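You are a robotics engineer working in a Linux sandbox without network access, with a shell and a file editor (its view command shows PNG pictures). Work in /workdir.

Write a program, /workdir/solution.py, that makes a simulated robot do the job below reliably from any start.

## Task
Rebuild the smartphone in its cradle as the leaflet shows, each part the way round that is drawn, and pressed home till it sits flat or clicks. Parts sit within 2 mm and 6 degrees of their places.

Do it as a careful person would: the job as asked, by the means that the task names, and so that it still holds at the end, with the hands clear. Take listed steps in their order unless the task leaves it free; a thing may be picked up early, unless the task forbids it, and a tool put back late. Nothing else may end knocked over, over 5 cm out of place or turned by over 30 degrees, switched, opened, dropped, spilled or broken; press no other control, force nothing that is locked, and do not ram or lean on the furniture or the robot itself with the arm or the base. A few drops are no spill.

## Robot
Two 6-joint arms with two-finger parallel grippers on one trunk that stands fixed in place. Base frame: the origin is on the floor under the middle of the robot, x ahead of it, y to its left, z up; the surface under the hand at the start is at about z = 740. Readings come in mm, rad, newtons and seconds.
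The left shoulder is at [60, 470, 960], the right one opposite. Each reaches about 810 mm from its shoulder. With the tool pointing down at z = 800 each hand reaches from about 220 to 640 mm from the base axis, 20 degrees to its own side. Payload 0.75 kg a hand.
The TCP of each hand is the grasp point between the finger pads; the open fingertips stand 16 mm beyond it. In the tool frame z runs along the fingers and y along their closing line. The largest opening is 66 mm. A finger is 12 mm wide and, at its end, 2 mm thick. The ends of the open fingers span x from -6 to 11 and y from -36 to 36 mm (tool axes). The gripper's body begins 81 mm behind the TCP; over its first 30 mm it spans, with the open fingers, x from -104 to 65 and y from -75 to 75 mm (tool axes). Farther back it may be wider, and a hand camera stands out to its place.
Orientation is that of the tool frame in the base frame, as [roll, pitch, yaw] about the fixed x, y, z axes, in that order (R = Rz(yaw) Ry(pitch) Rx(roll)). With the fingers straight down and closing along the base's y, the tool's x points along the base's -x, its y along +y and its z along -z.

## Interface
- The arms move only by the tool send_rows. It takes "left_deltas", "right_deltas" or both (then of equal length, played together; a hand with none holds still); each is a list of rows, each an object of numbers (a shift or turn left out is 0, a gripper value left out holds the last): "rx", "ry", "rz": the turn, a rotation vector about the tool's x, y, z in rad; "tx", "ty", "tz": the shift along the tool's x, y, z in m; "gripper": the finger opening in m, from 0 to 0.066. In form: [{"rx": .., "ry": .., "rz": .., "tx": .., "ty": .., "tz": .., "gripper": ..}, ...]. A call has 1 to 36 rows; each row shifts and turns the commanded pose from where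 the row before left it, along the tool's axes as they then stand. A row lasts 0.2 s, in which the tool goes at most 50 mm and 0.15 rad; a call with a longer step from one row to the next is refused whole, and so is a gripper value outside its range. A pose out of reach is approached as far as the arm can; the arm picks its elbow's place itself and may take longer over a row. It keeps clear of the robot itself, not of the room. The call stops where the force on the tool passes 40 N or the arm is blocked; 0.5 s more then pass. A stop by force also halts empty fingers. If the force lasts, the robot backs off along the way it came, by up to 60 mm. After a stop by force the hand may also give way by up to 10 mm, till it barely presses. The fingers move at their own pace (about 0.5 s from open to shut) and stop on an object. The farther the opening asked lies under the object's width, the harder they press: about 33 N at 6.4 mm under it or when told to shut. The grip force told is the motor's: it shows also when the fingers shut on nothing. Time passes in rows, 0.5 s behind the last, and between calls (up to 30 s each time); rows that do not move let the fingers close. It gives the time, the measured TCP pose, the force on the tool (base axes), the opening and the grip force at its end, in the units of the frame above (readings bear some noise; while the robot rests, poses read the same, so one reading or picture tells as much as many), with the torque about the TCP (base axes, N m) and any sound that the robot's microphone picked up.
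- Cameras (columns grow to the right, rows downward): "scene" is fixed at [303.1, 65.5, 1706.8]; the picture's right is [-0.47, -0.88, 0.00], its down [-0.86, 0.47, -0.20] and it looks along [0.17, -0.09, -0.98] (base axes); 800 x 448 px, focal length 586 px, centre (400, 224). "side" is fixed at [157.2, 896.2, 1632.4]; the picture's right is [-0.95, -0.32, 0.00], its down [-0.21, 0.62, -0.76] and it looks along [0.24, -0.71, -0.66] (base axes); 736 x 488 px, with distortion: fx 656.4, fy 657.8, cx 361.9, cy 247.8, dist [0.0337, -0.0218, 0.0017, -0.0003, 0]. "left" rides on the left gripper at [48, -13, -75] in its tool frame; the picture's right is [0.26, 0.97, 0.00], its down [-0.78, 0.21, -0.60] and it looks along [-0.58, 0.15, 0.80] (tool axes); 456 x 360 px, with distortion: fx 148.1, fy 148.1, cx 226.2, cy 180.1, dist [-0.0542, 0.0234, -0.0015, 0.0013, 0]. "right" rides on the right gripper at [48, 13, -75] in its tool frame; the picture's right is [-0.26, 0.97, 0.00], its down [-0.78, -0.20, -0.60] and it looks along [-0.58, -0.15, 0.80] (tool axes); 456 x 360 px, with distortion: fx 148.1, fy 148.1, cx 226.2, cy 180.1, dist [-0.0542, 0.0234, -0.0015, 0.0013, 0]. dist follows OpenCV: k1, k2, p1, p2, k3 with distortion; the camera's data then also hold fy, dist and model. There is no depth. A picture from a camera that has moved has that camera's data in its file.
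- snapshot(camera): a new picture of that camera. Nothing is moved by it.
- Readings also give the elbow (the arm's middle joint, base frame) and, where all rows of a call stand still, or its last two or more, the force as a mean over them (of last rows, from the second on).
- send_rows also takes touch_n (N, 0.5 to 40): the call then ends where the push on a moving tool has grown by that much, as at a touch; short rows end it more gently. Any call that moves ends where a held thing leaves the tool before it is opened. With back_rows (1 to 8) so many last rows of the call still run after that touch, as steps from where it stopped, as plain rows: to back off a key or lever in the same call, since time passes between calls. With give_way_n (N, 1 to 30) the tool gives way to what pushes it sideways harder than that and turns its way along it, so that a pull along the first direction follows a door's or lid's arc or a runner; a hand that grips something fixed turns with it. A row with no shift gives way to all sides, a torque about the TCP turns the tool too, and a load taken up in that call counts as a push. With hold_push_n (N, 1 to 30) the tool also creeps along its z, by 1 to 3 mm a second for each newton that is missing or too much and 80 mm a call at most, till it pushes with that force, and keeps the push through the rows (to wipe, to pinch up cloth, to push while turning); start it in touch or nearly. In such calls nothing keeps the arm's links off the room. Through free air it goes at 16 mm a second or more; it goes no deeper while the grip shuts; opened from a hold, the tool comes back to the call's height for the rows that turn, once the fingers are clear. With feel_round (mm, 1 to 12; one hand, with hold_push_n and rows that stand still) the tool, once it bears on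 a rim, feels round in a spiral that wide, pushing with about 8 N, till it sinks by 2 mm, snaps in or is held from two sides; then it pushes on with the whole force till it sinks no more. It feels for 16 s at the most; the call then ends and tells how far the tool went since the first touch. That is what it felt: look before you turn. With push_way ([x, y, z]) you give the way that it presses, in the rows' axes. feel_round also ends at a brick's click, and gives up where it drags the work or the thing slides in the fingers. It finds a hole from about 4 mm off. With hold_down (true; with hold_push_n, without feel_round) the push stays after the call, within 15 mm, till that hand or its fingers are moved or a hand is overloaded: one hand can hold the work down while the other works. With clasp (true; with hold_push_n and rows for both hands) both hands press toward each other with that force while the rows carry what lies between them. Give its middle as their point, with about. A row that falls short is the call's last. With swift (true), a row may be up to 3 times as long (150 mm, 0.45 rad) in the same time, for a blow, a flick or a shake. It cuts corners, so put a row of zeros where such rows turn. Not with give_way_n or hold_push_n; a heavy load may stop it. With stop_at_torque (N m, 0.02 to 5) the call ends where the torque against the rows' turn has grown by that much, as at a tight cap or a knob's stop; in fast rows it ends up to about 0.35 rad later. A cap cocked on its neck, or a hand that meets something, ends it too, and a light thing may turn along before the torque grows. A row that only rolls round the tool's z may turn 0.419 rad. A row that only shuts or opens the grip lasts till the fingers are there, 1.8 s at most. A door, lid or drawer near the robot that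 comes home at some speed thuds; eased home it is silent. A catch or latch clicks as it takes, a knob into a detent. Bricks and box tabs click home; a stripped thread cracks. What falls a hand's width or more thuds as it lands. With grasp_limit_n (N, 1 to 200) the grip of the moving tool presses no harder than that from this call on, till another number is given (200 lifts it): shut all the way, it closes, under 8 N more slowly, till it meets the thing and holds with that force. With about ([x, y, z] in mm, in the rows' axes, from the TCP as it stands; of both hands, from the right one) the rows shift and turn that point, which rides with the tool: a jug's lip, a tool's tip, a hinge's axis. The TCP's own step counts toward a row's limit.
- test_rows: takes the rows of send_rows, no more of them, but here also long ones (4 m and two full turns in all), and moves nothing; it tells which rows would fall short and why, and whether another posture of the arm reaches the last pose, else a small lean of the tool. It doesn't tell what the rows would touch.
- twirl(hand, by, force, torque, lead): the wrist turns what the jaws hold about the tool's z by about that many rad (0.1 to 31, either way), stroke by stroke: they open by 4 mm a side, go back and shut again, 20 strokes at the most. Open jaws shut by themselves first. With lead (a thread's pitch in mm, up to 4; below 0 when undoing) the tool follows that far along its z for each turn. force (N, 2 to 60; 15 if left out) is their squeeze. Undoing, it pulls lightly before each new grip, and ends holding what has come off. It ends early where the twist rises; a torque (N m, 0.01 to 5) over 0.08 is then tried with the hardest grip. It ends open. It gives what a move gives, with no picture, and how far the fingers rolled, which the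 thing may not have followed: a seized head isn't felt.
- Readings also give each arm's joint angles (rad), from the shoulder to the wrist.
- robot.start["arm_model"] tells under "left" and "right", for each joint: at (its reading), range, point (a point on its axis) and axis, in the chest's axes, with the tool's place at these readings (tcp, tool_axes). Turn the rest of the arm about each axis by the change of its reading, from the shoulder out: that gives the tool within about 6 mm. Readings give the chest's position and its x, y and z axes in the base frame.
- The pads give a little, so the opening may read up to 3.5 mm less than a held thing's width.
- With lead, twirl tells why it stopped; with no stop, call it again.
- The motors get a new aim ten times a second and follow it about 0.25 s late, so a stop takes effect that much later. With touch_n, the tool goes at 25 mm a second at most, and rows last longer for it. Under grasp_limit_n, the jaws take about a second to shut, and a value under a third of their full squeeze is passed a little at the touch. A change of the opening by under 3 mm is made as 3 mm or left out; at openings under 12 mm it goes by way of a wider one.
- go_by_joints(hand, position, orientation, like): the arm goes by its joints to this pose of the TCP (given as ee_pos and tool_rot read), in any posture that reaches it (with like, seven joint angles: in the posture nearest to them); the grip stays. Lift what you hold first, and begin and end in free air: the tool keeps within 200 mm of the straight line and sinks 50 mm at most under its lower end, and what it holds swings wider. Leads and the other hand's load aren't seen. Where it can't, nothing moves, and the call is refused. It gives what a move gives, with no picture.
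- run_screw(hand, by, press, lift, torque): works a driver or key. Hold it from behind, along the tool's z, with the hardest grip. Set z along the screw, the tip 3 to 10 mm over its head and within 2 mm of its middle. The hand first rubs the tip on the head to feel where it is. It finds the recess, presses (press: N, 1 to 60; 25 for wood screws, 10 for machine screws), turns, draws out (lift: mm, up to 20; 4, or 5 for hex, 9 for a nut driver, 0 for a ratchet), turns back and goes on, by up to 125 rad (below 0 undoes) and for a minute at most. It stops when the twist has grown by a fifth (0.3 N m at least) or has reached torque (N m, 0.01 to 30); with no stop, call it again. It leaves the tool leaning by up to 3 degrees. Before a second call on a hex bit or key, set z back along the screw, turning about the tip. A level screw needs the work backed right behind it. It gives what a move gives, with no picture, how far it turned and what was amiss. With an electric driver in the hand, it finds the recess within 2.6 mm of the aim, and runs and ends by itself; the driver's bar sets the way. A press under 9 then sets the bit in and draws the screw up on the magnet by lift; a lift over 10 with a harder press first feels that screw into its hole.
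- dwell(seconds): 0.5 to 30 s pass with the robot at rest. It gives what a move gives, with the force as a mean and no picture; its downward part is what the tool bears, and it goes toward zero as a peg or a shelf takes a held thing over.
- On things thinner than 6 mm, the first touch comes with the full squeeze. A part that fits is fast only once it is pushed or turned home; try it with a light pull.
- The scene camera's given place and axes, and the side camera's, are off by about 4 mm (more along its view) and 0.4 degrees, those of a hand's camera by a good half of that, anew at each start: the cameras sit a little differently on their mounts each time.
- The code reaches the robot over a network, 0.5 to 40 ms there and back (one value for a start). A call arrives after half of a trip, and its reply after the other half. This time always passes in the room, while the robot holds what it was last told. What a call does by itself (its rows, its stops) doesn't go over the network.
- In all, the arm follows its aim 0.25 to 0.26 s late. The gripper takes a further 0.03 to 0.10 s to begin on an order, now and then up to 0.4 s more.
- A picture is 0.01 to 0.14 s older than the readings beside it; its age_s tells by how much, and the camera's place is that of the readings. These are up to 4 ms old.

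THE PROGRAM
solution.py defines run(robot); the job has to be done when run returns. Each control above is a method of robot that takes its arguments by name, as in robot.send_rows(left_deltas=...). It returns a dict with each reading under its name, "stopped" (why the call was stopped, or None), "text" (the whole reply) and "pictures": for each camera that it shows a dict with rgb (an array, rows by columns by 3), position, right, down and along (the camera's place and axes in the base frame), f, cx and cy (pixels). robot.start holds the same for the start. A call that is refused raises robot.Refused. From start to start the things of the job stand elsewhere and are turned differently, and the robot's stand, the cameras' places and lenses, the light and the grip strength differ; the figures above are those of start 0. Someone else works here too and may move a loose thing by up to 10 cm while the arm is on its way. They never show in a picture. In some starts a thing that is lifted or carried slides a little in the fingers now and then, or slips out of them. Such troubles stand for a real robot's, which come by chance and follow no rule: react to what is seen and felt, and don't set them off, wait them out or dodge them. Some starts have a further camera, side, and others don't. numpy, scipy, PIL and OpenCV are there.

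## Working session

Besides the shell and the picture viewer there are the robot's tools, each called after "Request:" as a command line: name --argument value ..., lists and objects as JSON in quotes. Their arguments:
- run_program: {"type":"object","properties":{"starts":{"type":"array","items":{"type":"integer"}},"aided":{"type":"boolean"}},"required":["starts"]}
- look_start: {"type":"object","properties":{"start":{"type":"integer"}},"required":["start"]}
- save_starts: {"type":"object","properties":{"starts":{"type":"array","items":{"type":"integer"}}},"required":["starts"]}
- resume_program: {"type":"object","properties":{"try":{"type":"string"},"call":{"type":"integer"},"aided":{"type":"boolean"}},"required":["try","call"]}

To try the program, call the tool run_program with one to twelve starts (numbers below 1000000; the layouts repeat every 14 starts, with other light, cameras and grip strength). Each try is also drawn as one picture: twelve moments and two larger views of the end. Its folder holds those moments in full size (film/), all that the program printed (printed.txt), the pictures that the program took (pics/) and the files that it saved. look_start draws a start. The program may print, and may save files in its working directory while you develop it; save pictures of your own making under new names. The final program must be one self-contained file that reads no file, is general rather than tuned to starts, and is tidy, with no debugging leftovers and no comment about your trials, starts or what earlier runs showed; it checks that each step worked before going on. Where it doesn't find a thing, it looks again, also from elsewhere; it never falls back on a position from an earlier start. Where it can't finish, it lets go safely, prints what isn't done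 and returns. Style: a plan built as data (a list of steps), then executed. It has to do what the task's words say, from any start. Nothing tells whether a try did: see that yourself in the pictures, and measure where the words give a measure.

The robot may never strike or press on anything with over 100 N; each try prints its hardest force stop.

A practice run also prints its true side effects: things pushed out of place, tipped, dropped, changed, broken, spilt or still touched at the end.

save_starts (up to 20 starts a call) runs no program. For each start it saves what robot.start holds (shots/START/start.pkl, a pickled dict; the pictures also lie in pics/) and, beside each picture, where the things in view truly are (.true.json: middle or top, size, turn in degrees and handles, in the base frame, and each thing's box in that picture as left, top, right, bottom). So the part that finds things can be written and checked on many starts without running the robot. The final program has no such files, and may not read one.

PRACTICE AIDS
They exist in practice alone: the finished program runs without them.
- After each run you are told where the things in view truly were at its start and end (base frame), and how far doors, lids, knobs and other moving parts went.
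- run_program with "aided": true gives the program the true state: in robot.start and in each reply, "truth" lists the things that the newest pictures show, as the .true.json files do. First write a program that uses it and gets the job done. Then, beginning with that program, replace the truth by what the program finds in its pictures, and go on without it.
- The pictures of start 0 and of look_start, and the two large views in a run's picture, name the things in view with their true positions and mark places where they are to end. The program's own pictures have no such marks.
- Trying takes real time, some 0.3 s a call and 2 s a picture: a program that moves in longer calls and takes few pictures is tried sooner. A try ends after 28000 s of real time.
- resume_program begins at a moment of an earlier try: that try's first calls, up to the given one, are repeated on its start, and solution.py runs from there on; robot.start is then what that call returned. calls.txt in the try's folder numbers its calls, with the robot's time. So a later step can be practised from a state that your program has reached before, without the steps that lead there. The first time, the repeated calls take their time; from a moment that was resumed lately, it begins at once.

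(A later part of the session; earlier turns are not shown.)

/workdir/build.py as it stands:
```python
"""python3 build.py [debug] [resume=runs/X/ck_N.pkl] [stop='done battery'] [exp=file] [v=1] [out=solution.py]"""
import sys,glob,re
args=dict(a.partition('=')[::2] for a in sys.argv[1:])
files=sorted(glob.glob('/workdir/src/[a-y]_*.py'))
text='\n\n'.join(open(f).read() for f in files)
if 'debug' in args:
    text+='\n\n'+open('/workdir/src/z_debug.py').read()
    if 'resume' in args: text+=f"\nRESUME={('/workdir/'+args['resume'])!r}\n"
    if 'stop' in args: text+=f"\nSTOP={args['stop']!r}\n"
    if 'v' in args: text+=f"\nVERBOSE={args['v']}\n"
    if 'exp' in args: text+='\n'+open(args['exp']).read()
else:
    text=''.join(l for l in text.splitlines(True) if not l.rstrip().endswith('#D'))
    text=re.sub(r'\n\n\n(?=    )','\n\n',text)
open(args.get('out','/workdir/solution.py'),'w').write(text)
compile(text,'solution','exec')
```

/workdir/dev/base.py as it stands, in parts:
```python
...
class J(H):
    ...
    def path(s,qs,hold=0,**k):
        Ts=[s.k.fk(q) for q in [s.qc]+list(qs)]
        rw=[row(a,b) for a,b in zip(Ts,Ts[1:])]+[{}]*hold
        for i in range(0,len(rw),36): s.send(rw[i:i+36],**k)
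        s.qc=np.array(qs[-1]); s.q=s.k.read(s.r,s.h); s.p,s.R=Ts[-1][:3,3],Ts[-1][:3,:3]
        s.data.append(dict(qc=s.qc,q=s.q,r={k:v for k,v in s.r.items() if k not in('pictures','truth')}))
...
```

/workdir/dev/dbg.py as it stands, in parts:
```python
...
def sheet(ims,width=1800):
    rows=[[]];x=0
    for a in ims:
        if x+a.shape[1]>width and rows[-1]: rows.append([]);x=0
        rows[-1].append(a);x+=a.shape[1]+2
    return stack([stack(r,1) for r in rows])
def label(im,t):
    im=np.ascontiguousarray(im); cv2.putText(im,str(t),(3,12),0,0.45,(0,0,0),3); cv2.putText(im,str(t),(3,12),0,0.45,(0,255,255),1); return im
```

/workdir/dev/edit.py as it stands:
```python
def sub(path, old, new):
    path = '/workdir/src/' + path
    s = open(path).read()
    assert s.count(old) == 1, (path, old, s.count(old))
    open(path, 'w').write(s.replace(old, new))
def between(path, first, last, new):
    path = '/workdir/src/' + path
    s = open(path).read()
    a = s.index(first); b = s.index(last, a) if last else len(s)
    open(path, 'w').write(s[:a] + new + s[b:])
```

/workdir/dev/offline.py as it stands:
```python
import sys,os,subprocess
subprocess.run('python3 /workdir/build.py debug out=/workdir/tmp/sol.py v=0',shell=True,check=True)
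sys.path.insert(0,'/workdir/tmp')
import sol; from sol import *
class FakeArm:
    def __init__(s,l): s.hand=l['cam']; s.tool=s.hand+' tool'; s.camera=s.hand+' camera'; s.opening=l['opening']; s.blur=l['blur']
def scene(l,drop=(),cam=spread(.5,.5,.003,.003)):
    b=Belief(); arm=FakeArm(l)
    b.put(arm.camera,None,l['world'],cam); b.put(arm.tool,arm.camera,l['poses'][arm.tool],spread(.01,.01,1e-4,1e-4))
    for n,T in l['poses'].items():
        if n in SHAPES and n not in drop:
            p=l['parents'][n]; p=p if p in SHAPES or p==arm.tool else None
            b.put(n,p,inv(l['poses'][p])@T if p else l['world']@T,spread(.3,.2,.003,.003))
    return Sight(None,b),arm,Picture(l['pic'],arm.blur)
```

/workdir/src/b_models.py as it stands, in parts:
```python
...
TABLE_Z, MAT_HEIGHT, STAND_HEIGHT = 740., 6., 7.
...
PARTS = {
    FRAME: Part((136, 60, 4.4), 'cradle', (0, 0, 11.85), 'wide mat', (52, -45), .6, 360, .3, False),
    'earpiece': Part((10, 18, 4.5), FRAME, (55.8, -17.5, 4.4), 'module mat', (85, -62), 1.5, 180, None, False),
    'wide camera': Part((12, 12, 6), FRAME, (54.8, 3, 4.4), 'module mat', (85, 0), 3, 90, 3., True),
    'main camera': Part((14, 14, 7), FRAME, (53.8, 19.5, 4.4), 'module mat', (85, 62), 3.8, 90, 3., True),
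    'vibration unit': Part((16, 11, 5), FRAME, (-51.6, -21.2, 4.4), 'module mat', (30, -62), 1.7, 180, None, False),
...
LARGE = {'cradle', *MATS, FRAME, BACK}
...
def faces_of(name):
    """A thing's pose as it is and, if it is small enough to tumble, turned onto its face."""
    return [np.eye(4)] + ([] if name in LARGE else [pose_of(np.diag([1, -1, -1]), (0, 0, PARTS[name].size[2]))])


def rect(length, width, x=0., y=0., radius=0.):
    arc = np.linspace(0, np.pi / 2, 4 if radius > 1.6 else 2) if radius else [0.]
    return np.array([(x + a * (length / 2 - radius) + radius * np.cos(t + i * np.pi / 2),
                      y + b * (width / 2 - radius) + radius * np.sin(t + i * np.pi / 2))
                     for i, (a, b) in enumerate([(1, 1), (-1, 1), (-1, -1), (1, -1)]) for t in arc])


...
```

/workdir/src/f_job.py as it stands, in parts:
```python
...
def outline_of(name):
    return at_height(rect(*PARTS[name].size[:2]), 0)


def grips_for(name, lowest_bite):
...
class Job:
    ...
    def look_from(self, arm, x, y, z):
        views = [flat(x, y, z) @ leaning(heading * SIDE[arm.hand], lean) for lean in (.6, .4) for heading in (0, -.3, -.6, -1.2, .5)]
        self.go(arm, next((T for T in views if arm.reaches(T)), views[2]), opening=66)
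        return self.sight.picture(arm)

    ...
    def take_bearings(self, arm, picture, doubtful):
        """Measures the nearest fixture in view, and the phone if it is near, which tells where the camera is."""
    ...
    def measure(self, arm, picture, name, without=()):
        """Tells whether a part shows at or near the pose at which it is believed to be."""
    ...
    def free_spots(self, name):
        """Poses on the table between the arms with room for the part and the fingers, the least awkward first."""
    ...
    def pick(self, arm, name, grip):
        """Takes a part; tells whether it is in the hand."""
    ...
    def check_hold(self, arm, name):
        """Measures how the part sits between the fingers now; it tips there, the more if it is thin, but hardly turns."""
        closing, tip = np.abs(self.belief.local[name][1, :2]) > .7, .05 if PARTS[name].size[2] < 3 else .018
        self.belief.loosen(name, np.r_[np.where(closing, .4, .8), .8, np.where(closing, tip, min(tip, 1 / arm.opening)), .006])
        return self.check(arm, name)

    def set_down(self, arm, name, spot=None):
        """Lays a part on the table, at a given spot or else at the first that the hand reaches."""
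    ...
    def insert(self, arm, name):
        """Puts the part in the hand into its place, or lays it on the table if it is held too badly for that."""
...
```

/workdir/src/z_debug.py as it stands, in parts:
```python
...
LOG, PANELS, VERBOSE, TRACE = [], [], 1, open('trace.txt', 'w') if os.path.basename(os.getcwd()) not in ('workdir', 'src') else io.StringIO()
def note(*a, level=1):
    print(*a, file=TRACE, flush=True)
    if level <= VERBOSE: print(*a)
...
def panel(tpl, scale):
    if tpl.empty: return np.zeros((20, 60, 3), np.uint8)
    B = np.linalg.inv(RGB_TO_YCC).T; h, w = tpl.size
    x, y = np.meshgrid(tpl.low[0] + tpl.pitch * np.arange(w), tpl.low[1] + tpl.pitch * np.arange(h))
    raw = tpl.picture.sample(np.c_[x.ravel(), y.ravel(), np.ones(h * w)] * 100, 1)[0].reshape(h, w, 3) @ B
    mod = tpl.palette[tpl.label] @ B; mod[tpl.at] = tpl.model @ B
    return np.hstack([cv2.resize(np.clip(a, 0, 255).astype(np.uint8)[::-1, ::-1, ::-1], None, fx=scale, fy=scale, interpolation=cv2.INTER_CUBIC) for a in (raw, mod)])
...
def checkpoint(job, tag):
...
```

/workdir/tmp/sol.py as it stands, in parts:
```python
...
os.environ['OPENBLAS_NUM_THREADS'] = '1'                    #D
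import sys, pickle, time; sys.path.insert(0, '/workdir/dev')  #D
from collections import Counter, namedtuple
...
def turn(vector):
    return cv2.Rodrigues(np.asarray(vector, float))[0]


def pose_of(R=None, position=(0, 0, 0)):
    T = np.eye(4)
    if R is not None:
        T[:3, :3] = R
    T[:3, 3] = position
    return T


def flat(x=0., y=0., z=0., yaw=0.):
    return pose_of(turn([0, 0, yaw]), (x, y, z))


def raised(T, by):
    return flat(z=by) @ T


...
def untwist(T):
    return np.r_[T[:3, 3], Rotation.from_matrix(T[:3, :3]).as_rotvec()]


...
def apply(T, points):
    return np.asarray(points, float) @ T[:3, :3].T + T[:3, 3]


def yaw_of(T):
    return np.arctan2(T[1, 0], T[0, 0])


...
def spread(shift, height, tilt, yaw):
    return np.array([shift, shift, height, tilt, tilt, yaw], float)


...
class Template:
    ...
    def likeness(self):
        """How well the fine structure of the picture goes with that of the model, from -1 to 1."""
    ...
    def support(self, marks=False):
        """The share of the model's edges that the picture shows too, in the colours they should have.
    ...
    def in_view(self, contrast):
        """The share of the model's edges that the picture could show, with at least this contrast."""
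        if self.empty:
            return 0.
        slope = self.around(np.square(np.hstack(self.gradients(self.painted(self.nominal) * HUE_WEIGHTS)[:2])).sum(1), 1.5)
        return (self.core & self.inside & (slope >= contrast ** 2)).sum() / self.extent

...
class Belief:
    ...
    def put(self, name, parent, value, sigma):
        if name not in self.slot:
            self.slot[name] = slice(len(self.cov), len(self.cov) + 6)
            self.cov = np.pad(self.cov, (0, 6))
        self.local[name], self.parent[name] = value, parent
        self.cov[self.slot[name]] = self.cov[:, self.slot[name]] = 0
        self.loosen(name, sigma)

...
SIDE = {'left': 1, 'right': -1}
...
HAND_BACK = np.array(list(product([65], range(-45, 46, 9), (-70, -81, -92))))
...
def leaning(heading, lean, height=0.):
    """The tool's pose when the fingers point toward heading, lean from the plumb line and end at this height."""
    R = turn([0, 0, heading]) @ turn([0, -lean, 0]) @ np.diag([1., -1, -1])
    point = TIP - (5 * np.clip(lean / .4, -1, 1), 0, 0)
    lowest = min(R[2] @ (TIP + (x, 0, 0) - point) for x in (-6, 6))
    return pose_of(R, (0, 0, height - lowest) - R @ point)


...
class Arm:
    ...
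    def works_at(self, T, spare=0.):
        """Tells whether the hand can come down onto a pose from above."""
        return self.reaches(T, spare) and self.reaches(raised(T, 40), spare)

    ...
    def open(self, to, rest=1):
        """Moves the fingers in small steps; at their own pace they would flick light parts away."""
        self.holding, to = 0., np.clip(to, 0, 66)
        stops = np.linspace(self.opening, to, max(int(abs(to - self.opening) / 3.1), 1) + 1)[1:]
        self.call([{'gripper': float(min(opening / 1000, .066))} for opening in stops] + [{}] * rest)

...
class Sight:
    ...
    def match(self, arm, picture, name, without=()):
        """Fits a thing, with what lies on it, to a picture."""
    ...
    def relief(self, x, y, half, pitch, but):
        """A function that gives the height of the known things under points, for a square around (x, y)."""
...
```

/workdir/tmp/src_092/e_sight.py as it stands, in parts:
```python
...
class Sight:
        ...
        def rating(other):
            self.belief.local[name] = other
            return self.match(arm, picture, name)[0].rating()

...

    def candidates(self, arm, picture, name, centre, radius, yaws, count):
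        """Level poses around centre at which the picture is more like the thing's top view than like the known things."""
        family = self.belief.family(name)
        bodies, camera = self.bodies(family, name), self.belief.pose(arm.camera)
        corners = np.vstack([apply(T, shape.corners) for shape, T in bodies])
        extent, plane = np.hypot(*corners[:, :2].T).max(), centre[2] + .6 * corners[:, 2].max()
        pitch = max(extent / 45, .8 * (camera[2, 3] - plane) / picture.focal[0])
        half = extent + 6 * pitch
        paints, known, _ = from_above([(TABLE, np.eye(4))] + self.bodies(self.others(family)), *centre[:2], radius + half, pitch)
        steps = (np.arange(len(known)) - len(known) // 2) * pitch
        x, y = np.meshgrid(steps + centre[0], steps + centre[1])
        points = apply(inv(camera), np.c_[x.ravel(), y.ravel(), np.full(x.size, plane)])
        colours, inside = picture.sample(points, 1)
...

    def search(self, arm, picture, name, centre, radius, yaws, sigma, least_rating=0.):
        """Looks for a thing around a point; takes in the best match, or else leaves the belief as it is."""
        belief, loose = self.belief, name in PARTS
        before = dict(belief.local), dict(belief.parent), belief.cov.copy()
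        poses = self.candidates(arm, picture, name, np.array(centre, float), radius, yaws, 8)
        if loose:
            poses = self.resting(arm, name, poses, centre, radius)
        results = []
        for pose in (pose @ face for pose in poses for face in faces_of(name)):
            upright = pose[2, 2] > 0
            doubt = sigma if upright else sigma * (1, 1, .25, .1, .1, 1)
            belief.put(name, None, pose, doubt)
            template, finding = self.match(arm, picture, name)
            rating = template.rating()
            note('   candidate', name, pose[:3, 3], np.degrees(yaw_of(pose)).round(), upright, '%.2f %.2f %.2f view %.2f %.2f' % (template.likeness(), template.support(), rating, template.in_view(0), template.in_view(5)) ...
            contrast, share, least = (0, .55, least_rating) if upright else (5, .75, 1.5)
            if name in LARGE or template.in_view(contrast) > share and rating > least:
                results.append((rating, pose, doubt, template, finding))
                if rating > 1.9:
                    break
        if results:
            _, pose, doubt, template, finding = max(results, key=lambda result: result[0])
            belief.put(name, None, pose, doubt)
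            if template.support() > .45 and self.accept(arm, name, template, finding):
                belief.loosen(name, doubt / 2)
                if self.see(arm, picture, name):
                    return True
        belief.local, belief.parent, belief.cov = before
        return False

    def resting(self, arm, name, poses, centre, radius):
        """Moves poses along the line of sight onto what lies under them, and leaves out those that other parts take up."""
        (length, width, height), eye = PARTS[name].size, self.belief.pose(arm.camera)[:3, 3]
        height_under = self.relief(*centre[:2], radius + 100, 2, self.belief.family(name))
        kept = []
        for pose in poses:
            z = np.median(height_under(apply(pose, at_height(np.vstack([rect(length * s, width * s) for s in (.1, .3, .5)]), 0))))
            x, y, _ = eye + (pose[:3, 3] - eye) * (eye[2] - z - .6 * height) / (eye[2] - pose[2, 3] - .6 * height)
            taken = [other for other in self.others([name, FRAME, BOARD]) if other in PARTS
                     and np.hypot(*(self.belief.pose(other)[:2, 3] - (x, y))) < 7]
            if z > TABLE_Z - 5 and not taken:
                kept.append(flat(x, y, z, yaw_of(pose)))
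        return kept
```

```bash
cd /workdir; cat > tmp/ed.py <<'EOF'
from edit import *
sub('b_models.py', """def rect(length, width, x=0., y=0., radius=0.):
""", '''def edges_of(name):
    """The poses in which a part stands on each of its edges, with its top facing along -y, if it is thick enough for that."""
    length, width, height = PARTS[name].size
    return [pose_of(turn([np.pi / 2, 0, 0]), (0, height / 2, tall / 2)) @ flat(yaw=quarter * np.pi / 2)
            for quarter, tall in enumerate([width, length] * 2) if height > .15 * tall and name not in LARGE]


def rect(length, width, x=0., y=0., radius=0.):
''')
EOF
PYTHONPATH=dev python3 tmp/ed.py
cat > tmp/xe.py <<'EOF'
def tell(job, name):
    for t in job.robot.truth:
        if t['name'].startswith(name): note('TRUTH', name, t['centre'], t['yaw'], t['tilt'], t['foot_top_z'], level=-1)
def stand(job, name, quarters, skip):
    arm = job.arms[1]
    here = job.belief.pose(name)
    grip = next(g for q in quarters for g in grips_for(name, -9) if g.kind == (q, 44) and arm.works_at(here @ g.pose, .02))
    if not job.pick(arm, name, grip): return note('no pick', name, level=-1)
    job.check_hold(arm, name)
    held = job.belief.local[name]
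    T = leaning(np.pi - 1.7 * SIDE[arm.hand], np.radians(-46))
    corners = np.vstack([outline_of(name), outline_of(name) + (0, 0, PARTS[name].size[2])])
    T = raised(T, .8 - apply(T @ held, corners)[:, 2].min())
    height_under = job.sight.relief(430, 0, 280, 2, [name])
    spots = [spot for _, spot in job.free_spots(name) if arm.works_at(spot @ T, .08) and height_under(apply(spot @ T, HAND_BACK)).max() < TABLE_Z + 1
             and all(np.hypot(*(spot[:2, 3] - job.belief.pose(o)[:2, 3])) > 50 for o in PARTS if o != name)]
    spots.sort(key=lambda s: -s[1, 3] + 30 * abs(yaw_of(s) - skip))
    pose = spots[0] @ T @ held
    job.set_down(arm, name, pose)
    job.belief.put(name, None, pose, spread(2, 1, .03, .1))
    for dx, dy in ((-15, 0), (-15, 70), (60, 0), (-15, -70)):
        picture = job.look_from(arm, pose[0, 3] + dx, pose[1, 3] + dy, 805)
        job.take_bearings(arm, picture, [name])
        note('  seen', name, job.measure(arm, picture, name), len(LOG) - 1, untwist(job.belief.pose(name)), level=-1)
    tell(job, name)
    checkpoint(job, 'stood ' + name)
def experiment(job):
    for name, quarters, yaw in (('vibration unit', (1, 3, 0), 0), ('earpiece', (0, 1), .6), ('main camera', (0, 1), -.6), ('loudspeaker', (0, 1), 1), ('charging socket', (1, 3, 0), -1), ('wide camera', (0, 1), 0)):
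        try: stand(job, name, quarters, yaw)
        except (IndexError, StopIteration, Dropped): note(traceback.format_exc()[-300:], level=-1)
EOF
grep "CK.*survey" runs/092_start11[2-7]/trace.txt; python3 build.py debug resume=runs/092_start113/ck_$(grep "CK.*survey" runs/092_start113/trace.txt | cut -d' ' -f2).pkl exp=tmp/xe.py v=-1
```

```text
runs/092_start112/trace.txt:CK 12 survey t=35 truth [503.0, 259.0, 746.0] yaw -92.0 tilt 0 [740.0, 753.0]
runs/092_start113/trace.txt:CK 10 survey t=30 truth [473.0, 226.0, 746.0] yaw -90.0 tilt 0 [740.0, 753.0]
runs/092_start114/trace.txt:CK 10 survey t=28 truth [502.0, 505.0, 758.0] yaw -90.0 tilt 0 [753.0, 764.0]
runs/092_start115/trace.txt:CK 10 survey t=29 truth [510.0, 245.0, 746.0] yaw -80.0 tilt 0 [740.0, 753.0]
runs/092_start116/trace.txt:CK 10 survey t=30 truth [385.0, 520.0, 754.0] yaw -90.0 tilt 0 [748.0, 760.0]
runs/092_start117/trace.txt:CK 10 survey t=30 truth [385.0, 470.0, 754.0] yaw -90.0 tilt 0 [748.0, 760.0]
```

Request:
resume_program --try "092_start113" --call 10 --aided true

```text
start 113: the program ran to its end; ended at 339 s after 165 calls; force stops 0; side effects: none; picture: runs/094_start113/film.png
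truly, at the start (base frame, mm): screen frame middle [525.0, 181.0, 756.0], turned -90.0 degrees; earpiece middle [600.0, -229.0, 755.0], turned -86.0 degrees; loudspeaker middle [536.0, -109.0, 756.0], turned -86.0 degrees; vibration unit middle [545.0, -233.0, 756.0], turned -86.0 degrees; main board middle [388.0, 181.0, 755.0], turned -90.0 degrees; flat battery pack middle [388.0, 271.0, 756.0], turned -90.0 degrees; main camera middle [591.0, -105.0, 756.0], turned -86.0 degrees; wide camera middle [595.0, -167.0, 756.0], turned -86.0 degrees; charging socket block middle [540.0, -171.0, 756.0], turned -86.0 degrees; chip shield middle [483.0, -140.0, 754.0], turned -86.0 degrees; card reader middle [488.0, -210.0, 754.0], turned -86.0 degrees; board cover middle [425.0, -134.0, 754.0], turned -86.0 degrees; speaker cover middle [432.0, -224.0, 754.0], turned -86.0 degrees; back cover middle [562.0, 311.0, 750.0], turned 135.0 degrees; wide parts mat middle [473.0, 226.0, 746.0], turned -90.0 degrees; module mat middle [510.0, -173.0, 746.0], turned -86.0 degrees
truly, at the end (base frame, mm): screen frame middle [525.0, 181.0, 756.0], turned -90.0 degrees; earpiece middle [419.0, 83.0, 745.0], turned 173.0 degrees; loudspeaker middle [359.0, 25.0, 749.0], turned 172.0 degrees; vibration unit middle [376.0, 109.0, 745.0], turned 97.0 degrees; main board middle [388.0, 181.0, 755.0], turned -90.0 degrees; flat battery pack middle [388.0, 271.0, 756.0], turned -90.0 degrees; main camera middle [359.0, 66.0, 747.0], turned 172.0 degrees; wide camera middle [358.0, -33.0, 746.0], turned 172.0 degrees; charging socket block middle [423.0, 22.0, 747.0], turned 38.0 degrees; chip shield middle [483.0, -140.0, 754.0], turned -86.0 degrees; card reader middle [488.0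, -210.0, 754.0], turned -86.0 degrees; board cover middle [425.0, -134.0, 754.0], turned -86.0 degrees; speaker cover middle [432.0, -224.0, 754.0], turned -86.0 degrees; back cover middle [562.0, 311.0, 750.0], turned 135.0 degrees; module mat middle [510.0, -173.0, 746.0], turned -86.0 degrees; wide parts mat middle [473.0, 226.0, 746.0], turned -90.0 degrees
  seen vibration unit True 4 [378.67 110.41 745.9   -0.14   2.16  -2.15]
  seen vibration unit False 5 [378.64 110.43 745.9   -0.14   2.16  -2.15]
  seen vibration unit False 6 [378.63 110.43 745.89  -0.14   2.16  -2.15]
  seen vibration unit False 7 [378.59 110.41 745.89  -0.14   2.15  -2.15]
TRUTH vibration unit [376.0, 109.0, 745.0] 97.0 90 [740.0, 751.0]
  seen earpiece True 12 [422.23  85.33 745.12   1.31   1.27  -1.31]
  seen earpiece True 13 [421.91  85.16 745.3    1.31   1.28  -1.32]
  seen earpiece True 14 [422.56  85.01 745.42   1.39   1.15  -1.21]
  seen earpiece True 15 [422.28  85.12 744.95   1.4    1.17  -1.22]
TRUTH earpiece [419.0, 83.0, 745.0] 173.0 90 [740.0, 750.0]
  seen main camera True 20 [362.13  70.37 747.02   1.3    1.17  -1.32]
  seen main camera False 21 [362.04  70.35 747.01   1.31   1.17  -1.32]
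  seen main camera True 22 [362.2   70.3  747.39   1.34   1.12  -1.27]
  seen main camera True 23 [362.21  70.29 747.48   1.34   1.11  -1.27]
TRUTH main camera [359.0, 66.0, 747.0] 172.0 90 [740.0, 754.0]
  seen loudspeaker True 28 [361.73  28.27 749.44   1.28   1.2   -1.36]
  seen loudspeaker True 29 [361.8   28.28 749.44   1.31   1.16  -1.33]
  seen loudspeaker True 30 [361.88  28.23 749.58   1.32   1.14  -1.3 ]
  seen loudspeaker True 31 [361.93  28.15 749.26   1.32   1.14  -1.3 ]
TRUTH loudspeaker [359.0, 25.0, 749.0] 172.0 90 [740.0, 758.0]
  seen charging socket False 36 [428.84  26.55 747.88  -0.83  -1.68   1.67]
  seen charging socket False 37 [428.84  26.55 747.88  -0.83  -1.68   1.67]
  seen charging socket False 38 [428.84  26.55 747.88  -0.83  -1.68   1.67]
  seen charging socket False 39 [428.84  26.55 747.88  -0.83  -1.68   1.67]
TRUTH charging socket [423.0, 22.0, 747.0] 38.0 90 [740.0, 754.0]
  seen wide camera True 44 [361.71 -29.43 746.79   1.3    1.16  -1.32]
  seen wide camera True 45 [361.87 -29.44 746.27   1.3    1.14  -1.32]
  seen wide camera True 46 [362.19 -29.53 746.31   1.34   1.07  -1.26]
  seen wide camera False 47 [362.09 -29.53 746.47   1.34   1.07  -1.26]
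TRUTH wide camera [358.0, -33.0, 746.0] 172.0 90 [740.0, 752.0]
END calls 175 pictures 48 cpu 21
```

```bash
cd /workdir; python3 - <<'EOF'
import pickle,cv2,numpy as np,sys
sys.path.insert(0,'dev'); import dbg
L=pickle.load(open('runs/094_start113/log.pkl','rb'))
ims=[dbg.label(cv2.resize(np.ascontiguousarray(L[i]['pic']['rgb'][...,::-1]),None,fx=1.4,fy=1.4,interpolation=cv2.INTER_CUBIC),str(i)) for i in (36,37,38,45)]
cv2.imwrite('tmp/v.png',dbg.sheet(ims,1300))
EOF
```

```text
(no output)
```

View /workdir/tmp/v.png

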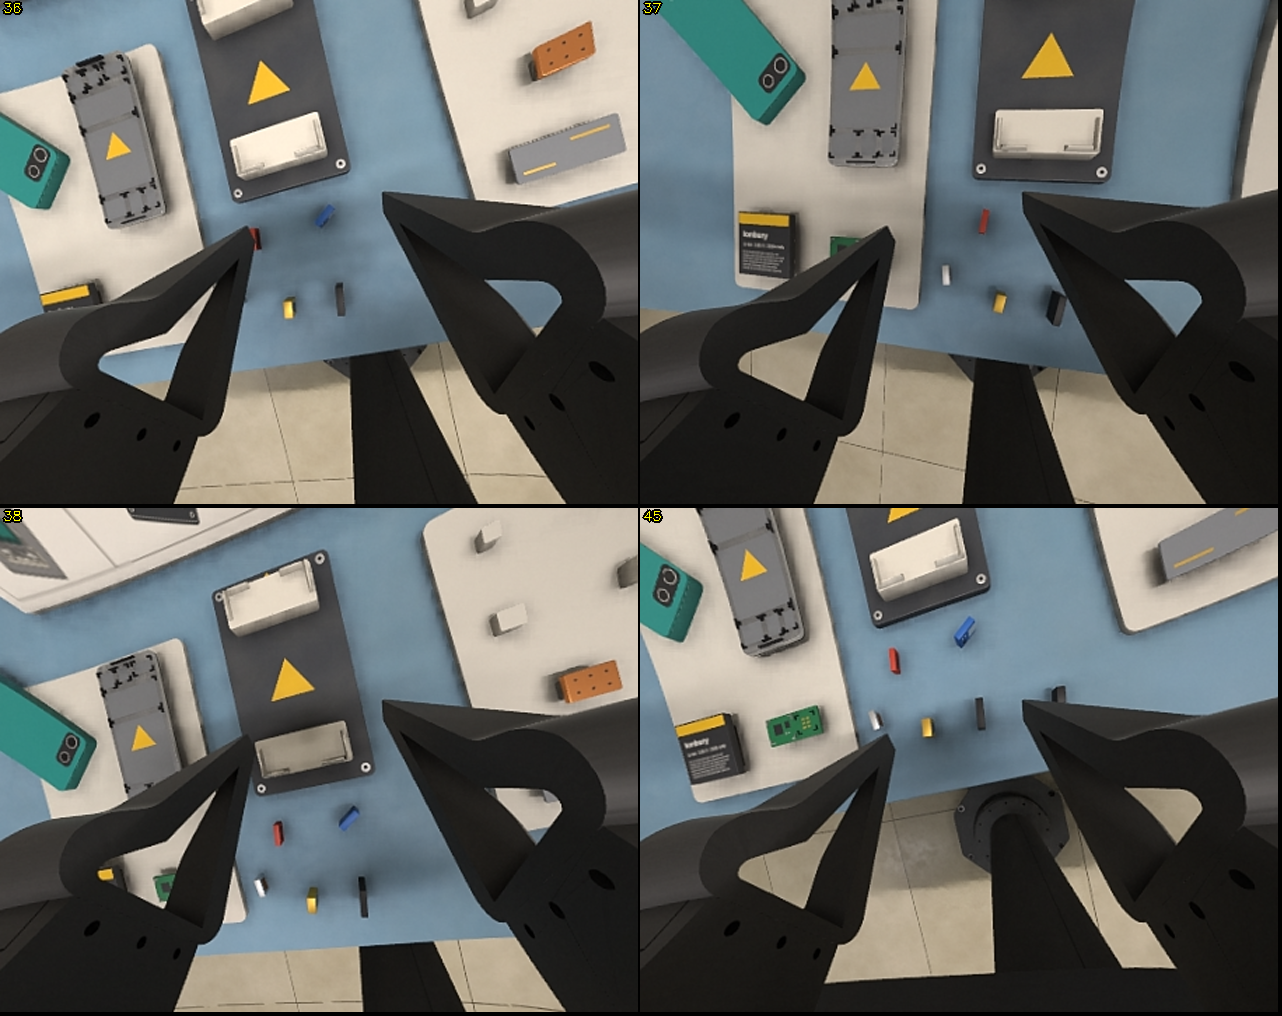

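```bash
cd /workdir; cat > tmp/ed.py <<'EOF'
from edit import *
e='e_sight.py'
sub(e, '''    def candidates(self, arm, picture, name, centre, radius, yaws, count):
        """Level poses around centre at which the picture is more like the thing's top view than like the known things."""
        family = self.belief.family(name)
        bodies, camera = self.bodies(family, name), self.belief.pose(arm.camera)
''', '''    def candidates(self, arm, picture, name, stance, centre, radius, yaws, count):
        """Level poses around centre at which the picture is more like the thing's top view than like the known things."""
        family = self.belief.family(name)
        bodies, camera = [(shape, stance @ T) for shape, T in self.bodies(family, name)], self.belief.pose(arm.camera)
''')
between(e, "    def search(self, arm, picture, name,", "            belief.put(name, None, pose, doubt)\n            template, finding", '''    def search(self, arm, picture, name, centre, radius, yaws, sigma, least_rating=0., stance=np.eye(4)):
        """Looks for a thing around a point; takes in the best match, or else leaves the belief as it is."""
        belief, loose = self.belief, name in PARTS
        before = dict(belief.local), dict(belief.parent), belief.cov.copy()
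        poses = self.candidates(arm, picture, name, stance, np.array(centre, float), radius, yaws, 8)
        if loose:
            poses = self.resting(arm, name, stance, poses, centre, radius)
        results = []
        for pose in (pose @ stance @ face for pose in poses for face in faces_of(name)):
            upright = pose[2, 2] > .5
            doubt = sigma if upright else ((sigma * (1, 1, .25, .1, .1, 1)).reshape(2, 3) @ np.abs(stance[:3, :3])).ravel()
''')
sub(e, '''    def resting(self, arm, name, poses, centre, radius):
''', '''    def resting(self, arm, name, stance, poses, centre, radius):
''')
sub(e, "        (length, width, height), eye = PARTS[name].size, self.belief.pose(arm.camera)[:3, 3]\n",
       "        (length, width, height), eye = size_of(name, stance), self.belief.pose(arm.camera)[:3, 3]\n")
sub('b_models.py', """def rect(length, width, x=0., y=0., radius=0.):
""", '''def size_of(name, stance):
    return np.abs(stance[:3, :3] @ PARTS[name].size).round(1)


def rect(length, width, x=0., y=0., radius=0.):
''')
EOF
PYTHONPATH=dev python3 tmp/ed.py
cat > tmp/oe.py <<'EOF'
import sys; sys.path.insert(0,'/workdir/dev')
from offline import *
sol.VERBOSE=int(sys.argv[1]) if len(sys.argv)>1 else -1
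L=pickle.load(open('/workdir/runs/094_start113/log.pkl','rb'))
cases={'vibration unit':range(4,8),'earpiece':range(12,16),'main camera':range(20,24),'loudspeaker':range(28,32),'charging socket':range(36,40),'wide camera':range(44,48)}
for name,pics in cases.items():
    if len(sys.argv)>2 and name not in sys.argv[2]: continue
    for i in list(pics)+[37,38,45]:
        l=L[i]
        if i<pics[0]: continue
        true=l['world']@l['poses'][name]
        out=[]
        for stance in [np.eye(4)]+edges_of(name)[:2 if PARTS[name].period>90 else 1]:
            s,arm,pic=scene(l)
            c=l['world'][:3,3]; t0=time.time()
            ratings=[]
            m=s.match
            def spy(*a,**k):
                r=m(*a,**k); ratings.append((r[0].rating(),r[0].likeness(),r[0].support(),r[0].in_view(5))); return r
            s.match=spy
            ok=s.search(arm,pic,name,(c[0],c[1],752),120,np.radians(np.arange(0,360 if stance[2,2]>.5 else 180,15)),spread(4,2.5,.05,.15),0,stance)
            P=s.belief.pose(name)
            out.append(('OK ' if ok else '-- ')+'r%.2f l%.2f s%.2f v%.2f'%max(ratings,default=(0,0,0,0))+(' d%.0f n%.1f'%(np.linalg.norm(P[:3,3]-true[:3,3]),P[:3,2]@true[:3,2]) if ok else ''))
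        print(name[:8],i,'off %.0f'%np.hypot(*(c-true[:3,3])[:2]),' | '.join(out))
EOF
python3 tmp/oe.py
```

```text
vibratio 4 off 23 -- r1.16 l0.82 s0.34 v0.18 | -- r1.34 l0.94 s0.40 v1.00 | -- r1.07 l0.76 s0.31 v1.00
vibratio 5 off 39 -- r1.04 l0.89 s0.15 v0.48 | -- r1.03 l0.84 s0.29 v1.00 | -- r1.36 l0.61 s0.47 v0.12
vibratio 6 off 58 -- r1.41 l0.73 s0.46 v0.24 | -- r1.32 l0.92 s0.40 v1.00 | -- r1.32 l0.93 s0.39 v1.00
vibratio 7 off 86 -- r0.86 l0.94 s0.03 v1.00 | -- r0.94 l0.70 s0.24 v1.00 | -- r0.86 l0.76 s0.24 v0.99
vibratio 37 off 43 -- r1.15 l0.89 s0.32 v0.34 | -- r1.37 l0.83 s0.29 v1.00 | -- r0.93 l0.69 s0.22 v1.00
vibratio 38 off 141 OK r1.60 l0.95 s0.65 v1.00 d217 n0.0 | -- r1.06 l0.74 s0.31 v1.00 | -- r0.79 l0.58 s0.36 v1.00
vibratio 45 off 96 -- r0.96 l0.89 s0.07 v1.00 | -- r0.78 l0.59 s0.20 v1.00 | -- r0.78 l0.55 s0.23 v1.00
earpiece 12 off 25 -- r1.07 l0.69 s0.38 v0.41 | -- r1.48 l0.82 s0.66 v1.00 | OK r1.79 l0.97 s0.82 v1.00 d5 n1.0
earpiece 13 off 51 -- r1.19 l0.83 s0.40 v0.40 | -- r1.00 l0.60 s0.39 v1.00 | -- r1.05 l0.79 s0.27 v1.00
earpiece 14 off 61 -- r0.98 l0.66 s0.32 v0.55 | OK r1.68 l0.91 s0.77 v1.00 d4 n1.0 | OK r1.79 l0.97 s0.82 v1.00 d0 n1.0
earpiece 15 off 85 -- r1.10 l0.77 s0.41 v0.45 | -- r0.79 l0.63 s0.19 v1.00 | -- r1.43 l0.88 s0.35 v1.00
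earpiece 37 off 15 -- r1.26 l0.76 s0.46 v0.39 | OK r1.54 l0.84 s0.70 v1.00 d5 n1.0 | OK r1.80 l0.97 s0.83 v1.00 d0 n1.0
earpiece 38 off 92 -- r1.14 l0.76 s0.37 v0.51 | -- r1.17 l0.66 s0.24 v1.00 | -- r1.37 l0.96 s0.69 v1.00
earpiece 45 off 106 -- r1.08 l0.63 s0.51 v1.00 | -- r1.17 l0.54 s0.44 v1.00 | -- r1.33 l0.97 s0.72 v1.00
main cam 20 off 27 -- r0.73 l0.83 s0.20 v0.99 | OK r1.64 l0.93 s0.70 v1.00 d2 n1.0
main cam 21 off 56 -- r0.77 l0.81 s0.17 v1.00 | -- r0.79 l0.45 s0.34 v0.40
main cam 22 off 52 -- r0.94 l0.74 s0.20 v0.16 | OK r1.55 l0.93 s0.62 v1.00 d1 n1.0
main cam 23 off 86 -- r0.82 l0.82 s0.19 v1.00 | -- r1.17 l0.78 s0.39 v0.37
main cam 37 off 47 -- r1.06 l0.74 s0.35 v0.31 | -- r1.50 l0.90 s0.63 v1.00
main cam 38 off 130 -- r1.03 l0.75 s0.29 v0.20 | OK r1.51 l0.94 s0.56 v1.00 d180 n-0.7
main cam 45 off 52 -- r0.81 l0.40 s0.43 v1.00 | -- r1.26 l0.86 s0.57 v1.00
loudspea 28 off 27 -- r1.79 l0.93 s0.64 v0.48 | -- r1.24 l0.78 s0.42 v0.84 | -- r1.35 l0.94 s0.39 v0.61
loudspea 29 off 63 OK r1.74 l0.93 s0.62 v0.50 d117 n0.0 | -- r1.25 l0.76 s0.51 v0.46 | -- r1.58 l0.91 s0.46 v0.53
loudspea 30 off 51 -- r1.24 l0.72 s0.56 v0.42 | OK r1.54 l0.88 s0.66 v1.00 d6 n-1.0 | OK r1.57 l0.92 s0.65 v1.00 d1 n1.0
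loudspea 31 off 88 OK r1.72 l0.91 s0.69 v0.66 d112 n0.0 | -- r1.15 l0.64 s0.44 v0.69 | -- r1.42 l0.73 s0.46 v0.59
loudspea 37 off 70 -- r1.66 l0.88 s0.74 v0.34 | -- r1.19 l0.76 s0.30 v1.00 | -- r1.43 l0.87 s0.29 v1.00
loudspea 38 off 118 -- r1.38 l0.83 s0.55 v0.21 | OK r1.75 l0.94 s0.81 v1.00 d3 n1.0 | OK r1.76 l0.95 s0.80 v1.00 d0 n1.0
loudspea 45 off 27 OK r1.57 l0.90 s0.67 v1.00 d116 n0.0 | -- r1.36 l0.74 s0.62 v1.00 | -- r1.52 l0.91 s0.44 v0.54
charging 36 off 28 -- r1.35 l0.94 s0.41 v1.00 | -- r1.22 l0.83 s0.42 v1.00 | -- r1.00 l0.84 s0.19 v0.82
charging 37 off 58 -- r1.23 l0.91 s0.33 v1.00 | -- r0.86 l0.80 s0.05 v0.56 | -- r0.90 l0.84 s0.13 v0.76
charging 38 off 52 -- r1.07 l0.90 s0.35 v1.00 | -- r1.11 l0.97 s0.36 v1.00 | -- r1.00 l0.88 s0.30 v1.00
charging 39 off 88 -- r1.16 l0.75 s0.40 v1.00 | -- r0.93 l0.88 s0.24 v0.63 | -- r1.05 l0.82 s0.25 v0.57
charging 37 off 58 -- r1.23 l0.91 s0.33 v1.00 | -- r0.86 l0.80 s0.05 v0.56 | -- r0.90 l0.84 s0.13 v0.76
charging 38 off 52 -- r1.07 l0.90 s0.35 v1.00 | -- r1.11 l0.97 s0.36 v1.00 | -- r1.00 l0.88 s0.30 v1.00
charging 45 off 94 -- r1.32 l0.92 s0.41 v1.00 | -- r1.22 l0.92 s0.47 v1.00 | -- r0.77 l0.81 s0.10 v0.76
wide cam 44 off 28 OK r1.67 l0.96 s0.71 v1.00 d106 n-0.0 | -- r1.36 l0.84 s0.39 v0.68
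wide cam 45 off 62 OK r1.58 l0.94 s0.64 v0.75 d149 n-0.0 | -- r1.17 l0.81 s0.36 v0.84
wide cam 46 off 52 -- r1.21 l0.62 s0.60 v0.68 | OK r1.65 l0.94 s0.71 v1.00 d6 n-1.0
wide cam 47 off 88 OK r1.60 l0.94 s0.67 v1.00 d105 n0.0 | -- r1.42 l0.92 s0.43 v0.66
wide cam 45 off 62 OK r1.58 l0.94 s0.64 v0.75 d149 n-0.0 | -- r1.17 l0.81 s0.36 v0.84
```

```bash
cd /workdir; cat > tmp/oe2.py <<'EOF'
import sys; sys.path.insert(0,'/workdir/dev')
from offline import *
import dbg
sol.VERBOSE=-1
L=pickle.load(open('/workdir/runs/094_start113/log.pkl','rb')); ims=[]
for name,i in (('vibration unit',38),('loudspeaker',29),('loudspeaker',31),('loudspeaker',45),('wide camera',44),('wide camera',45),('wide camera',47)):
    l=L[i]; s,arm,pic=scene(l); c=l['world'][:3,3]
    ok=s.search(arm,pic,name,(c[0],c[1],752),120,np.radians(np.arange(0,360,15)),spread(4,2.5,.05,.15),0)
    print(name,i,ok,untwist(s.belief.pose(name)))
    t=s.match(arm,pic,name)[0]
    ims.append(dbg.label(sol.panel(t,6),f'{name} {i}'))
cv2.imwrite('/workdir/tmp/v.png',dbg.sheet(ims,1300))
EOF
python3 tmp/oe2.py
```

```text
vibration unit 38 True [593.38 138.22 740.1   -0.    -0.01   0.11]
loudspeaker 29 True [463.16  85.36 739.14   0.03   0.01  -0.07]
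loudspeaker 31 True [463.44  76.27 745.04   3.14  -0.05  -0.  ]
loudspeaker 45 True [463.32  83.38 739.28   0.02  -0.    -0.15]
wide camera 44 True [461.88   3.97 739.89   0.     0.01   1.64]
wide camera 45 True [460.24  82.66 745.93  -0.22  -3.13   0.  ]
wide camera 47 True [462.48   2.27 739.56   0.01   0.03   0.78]
```

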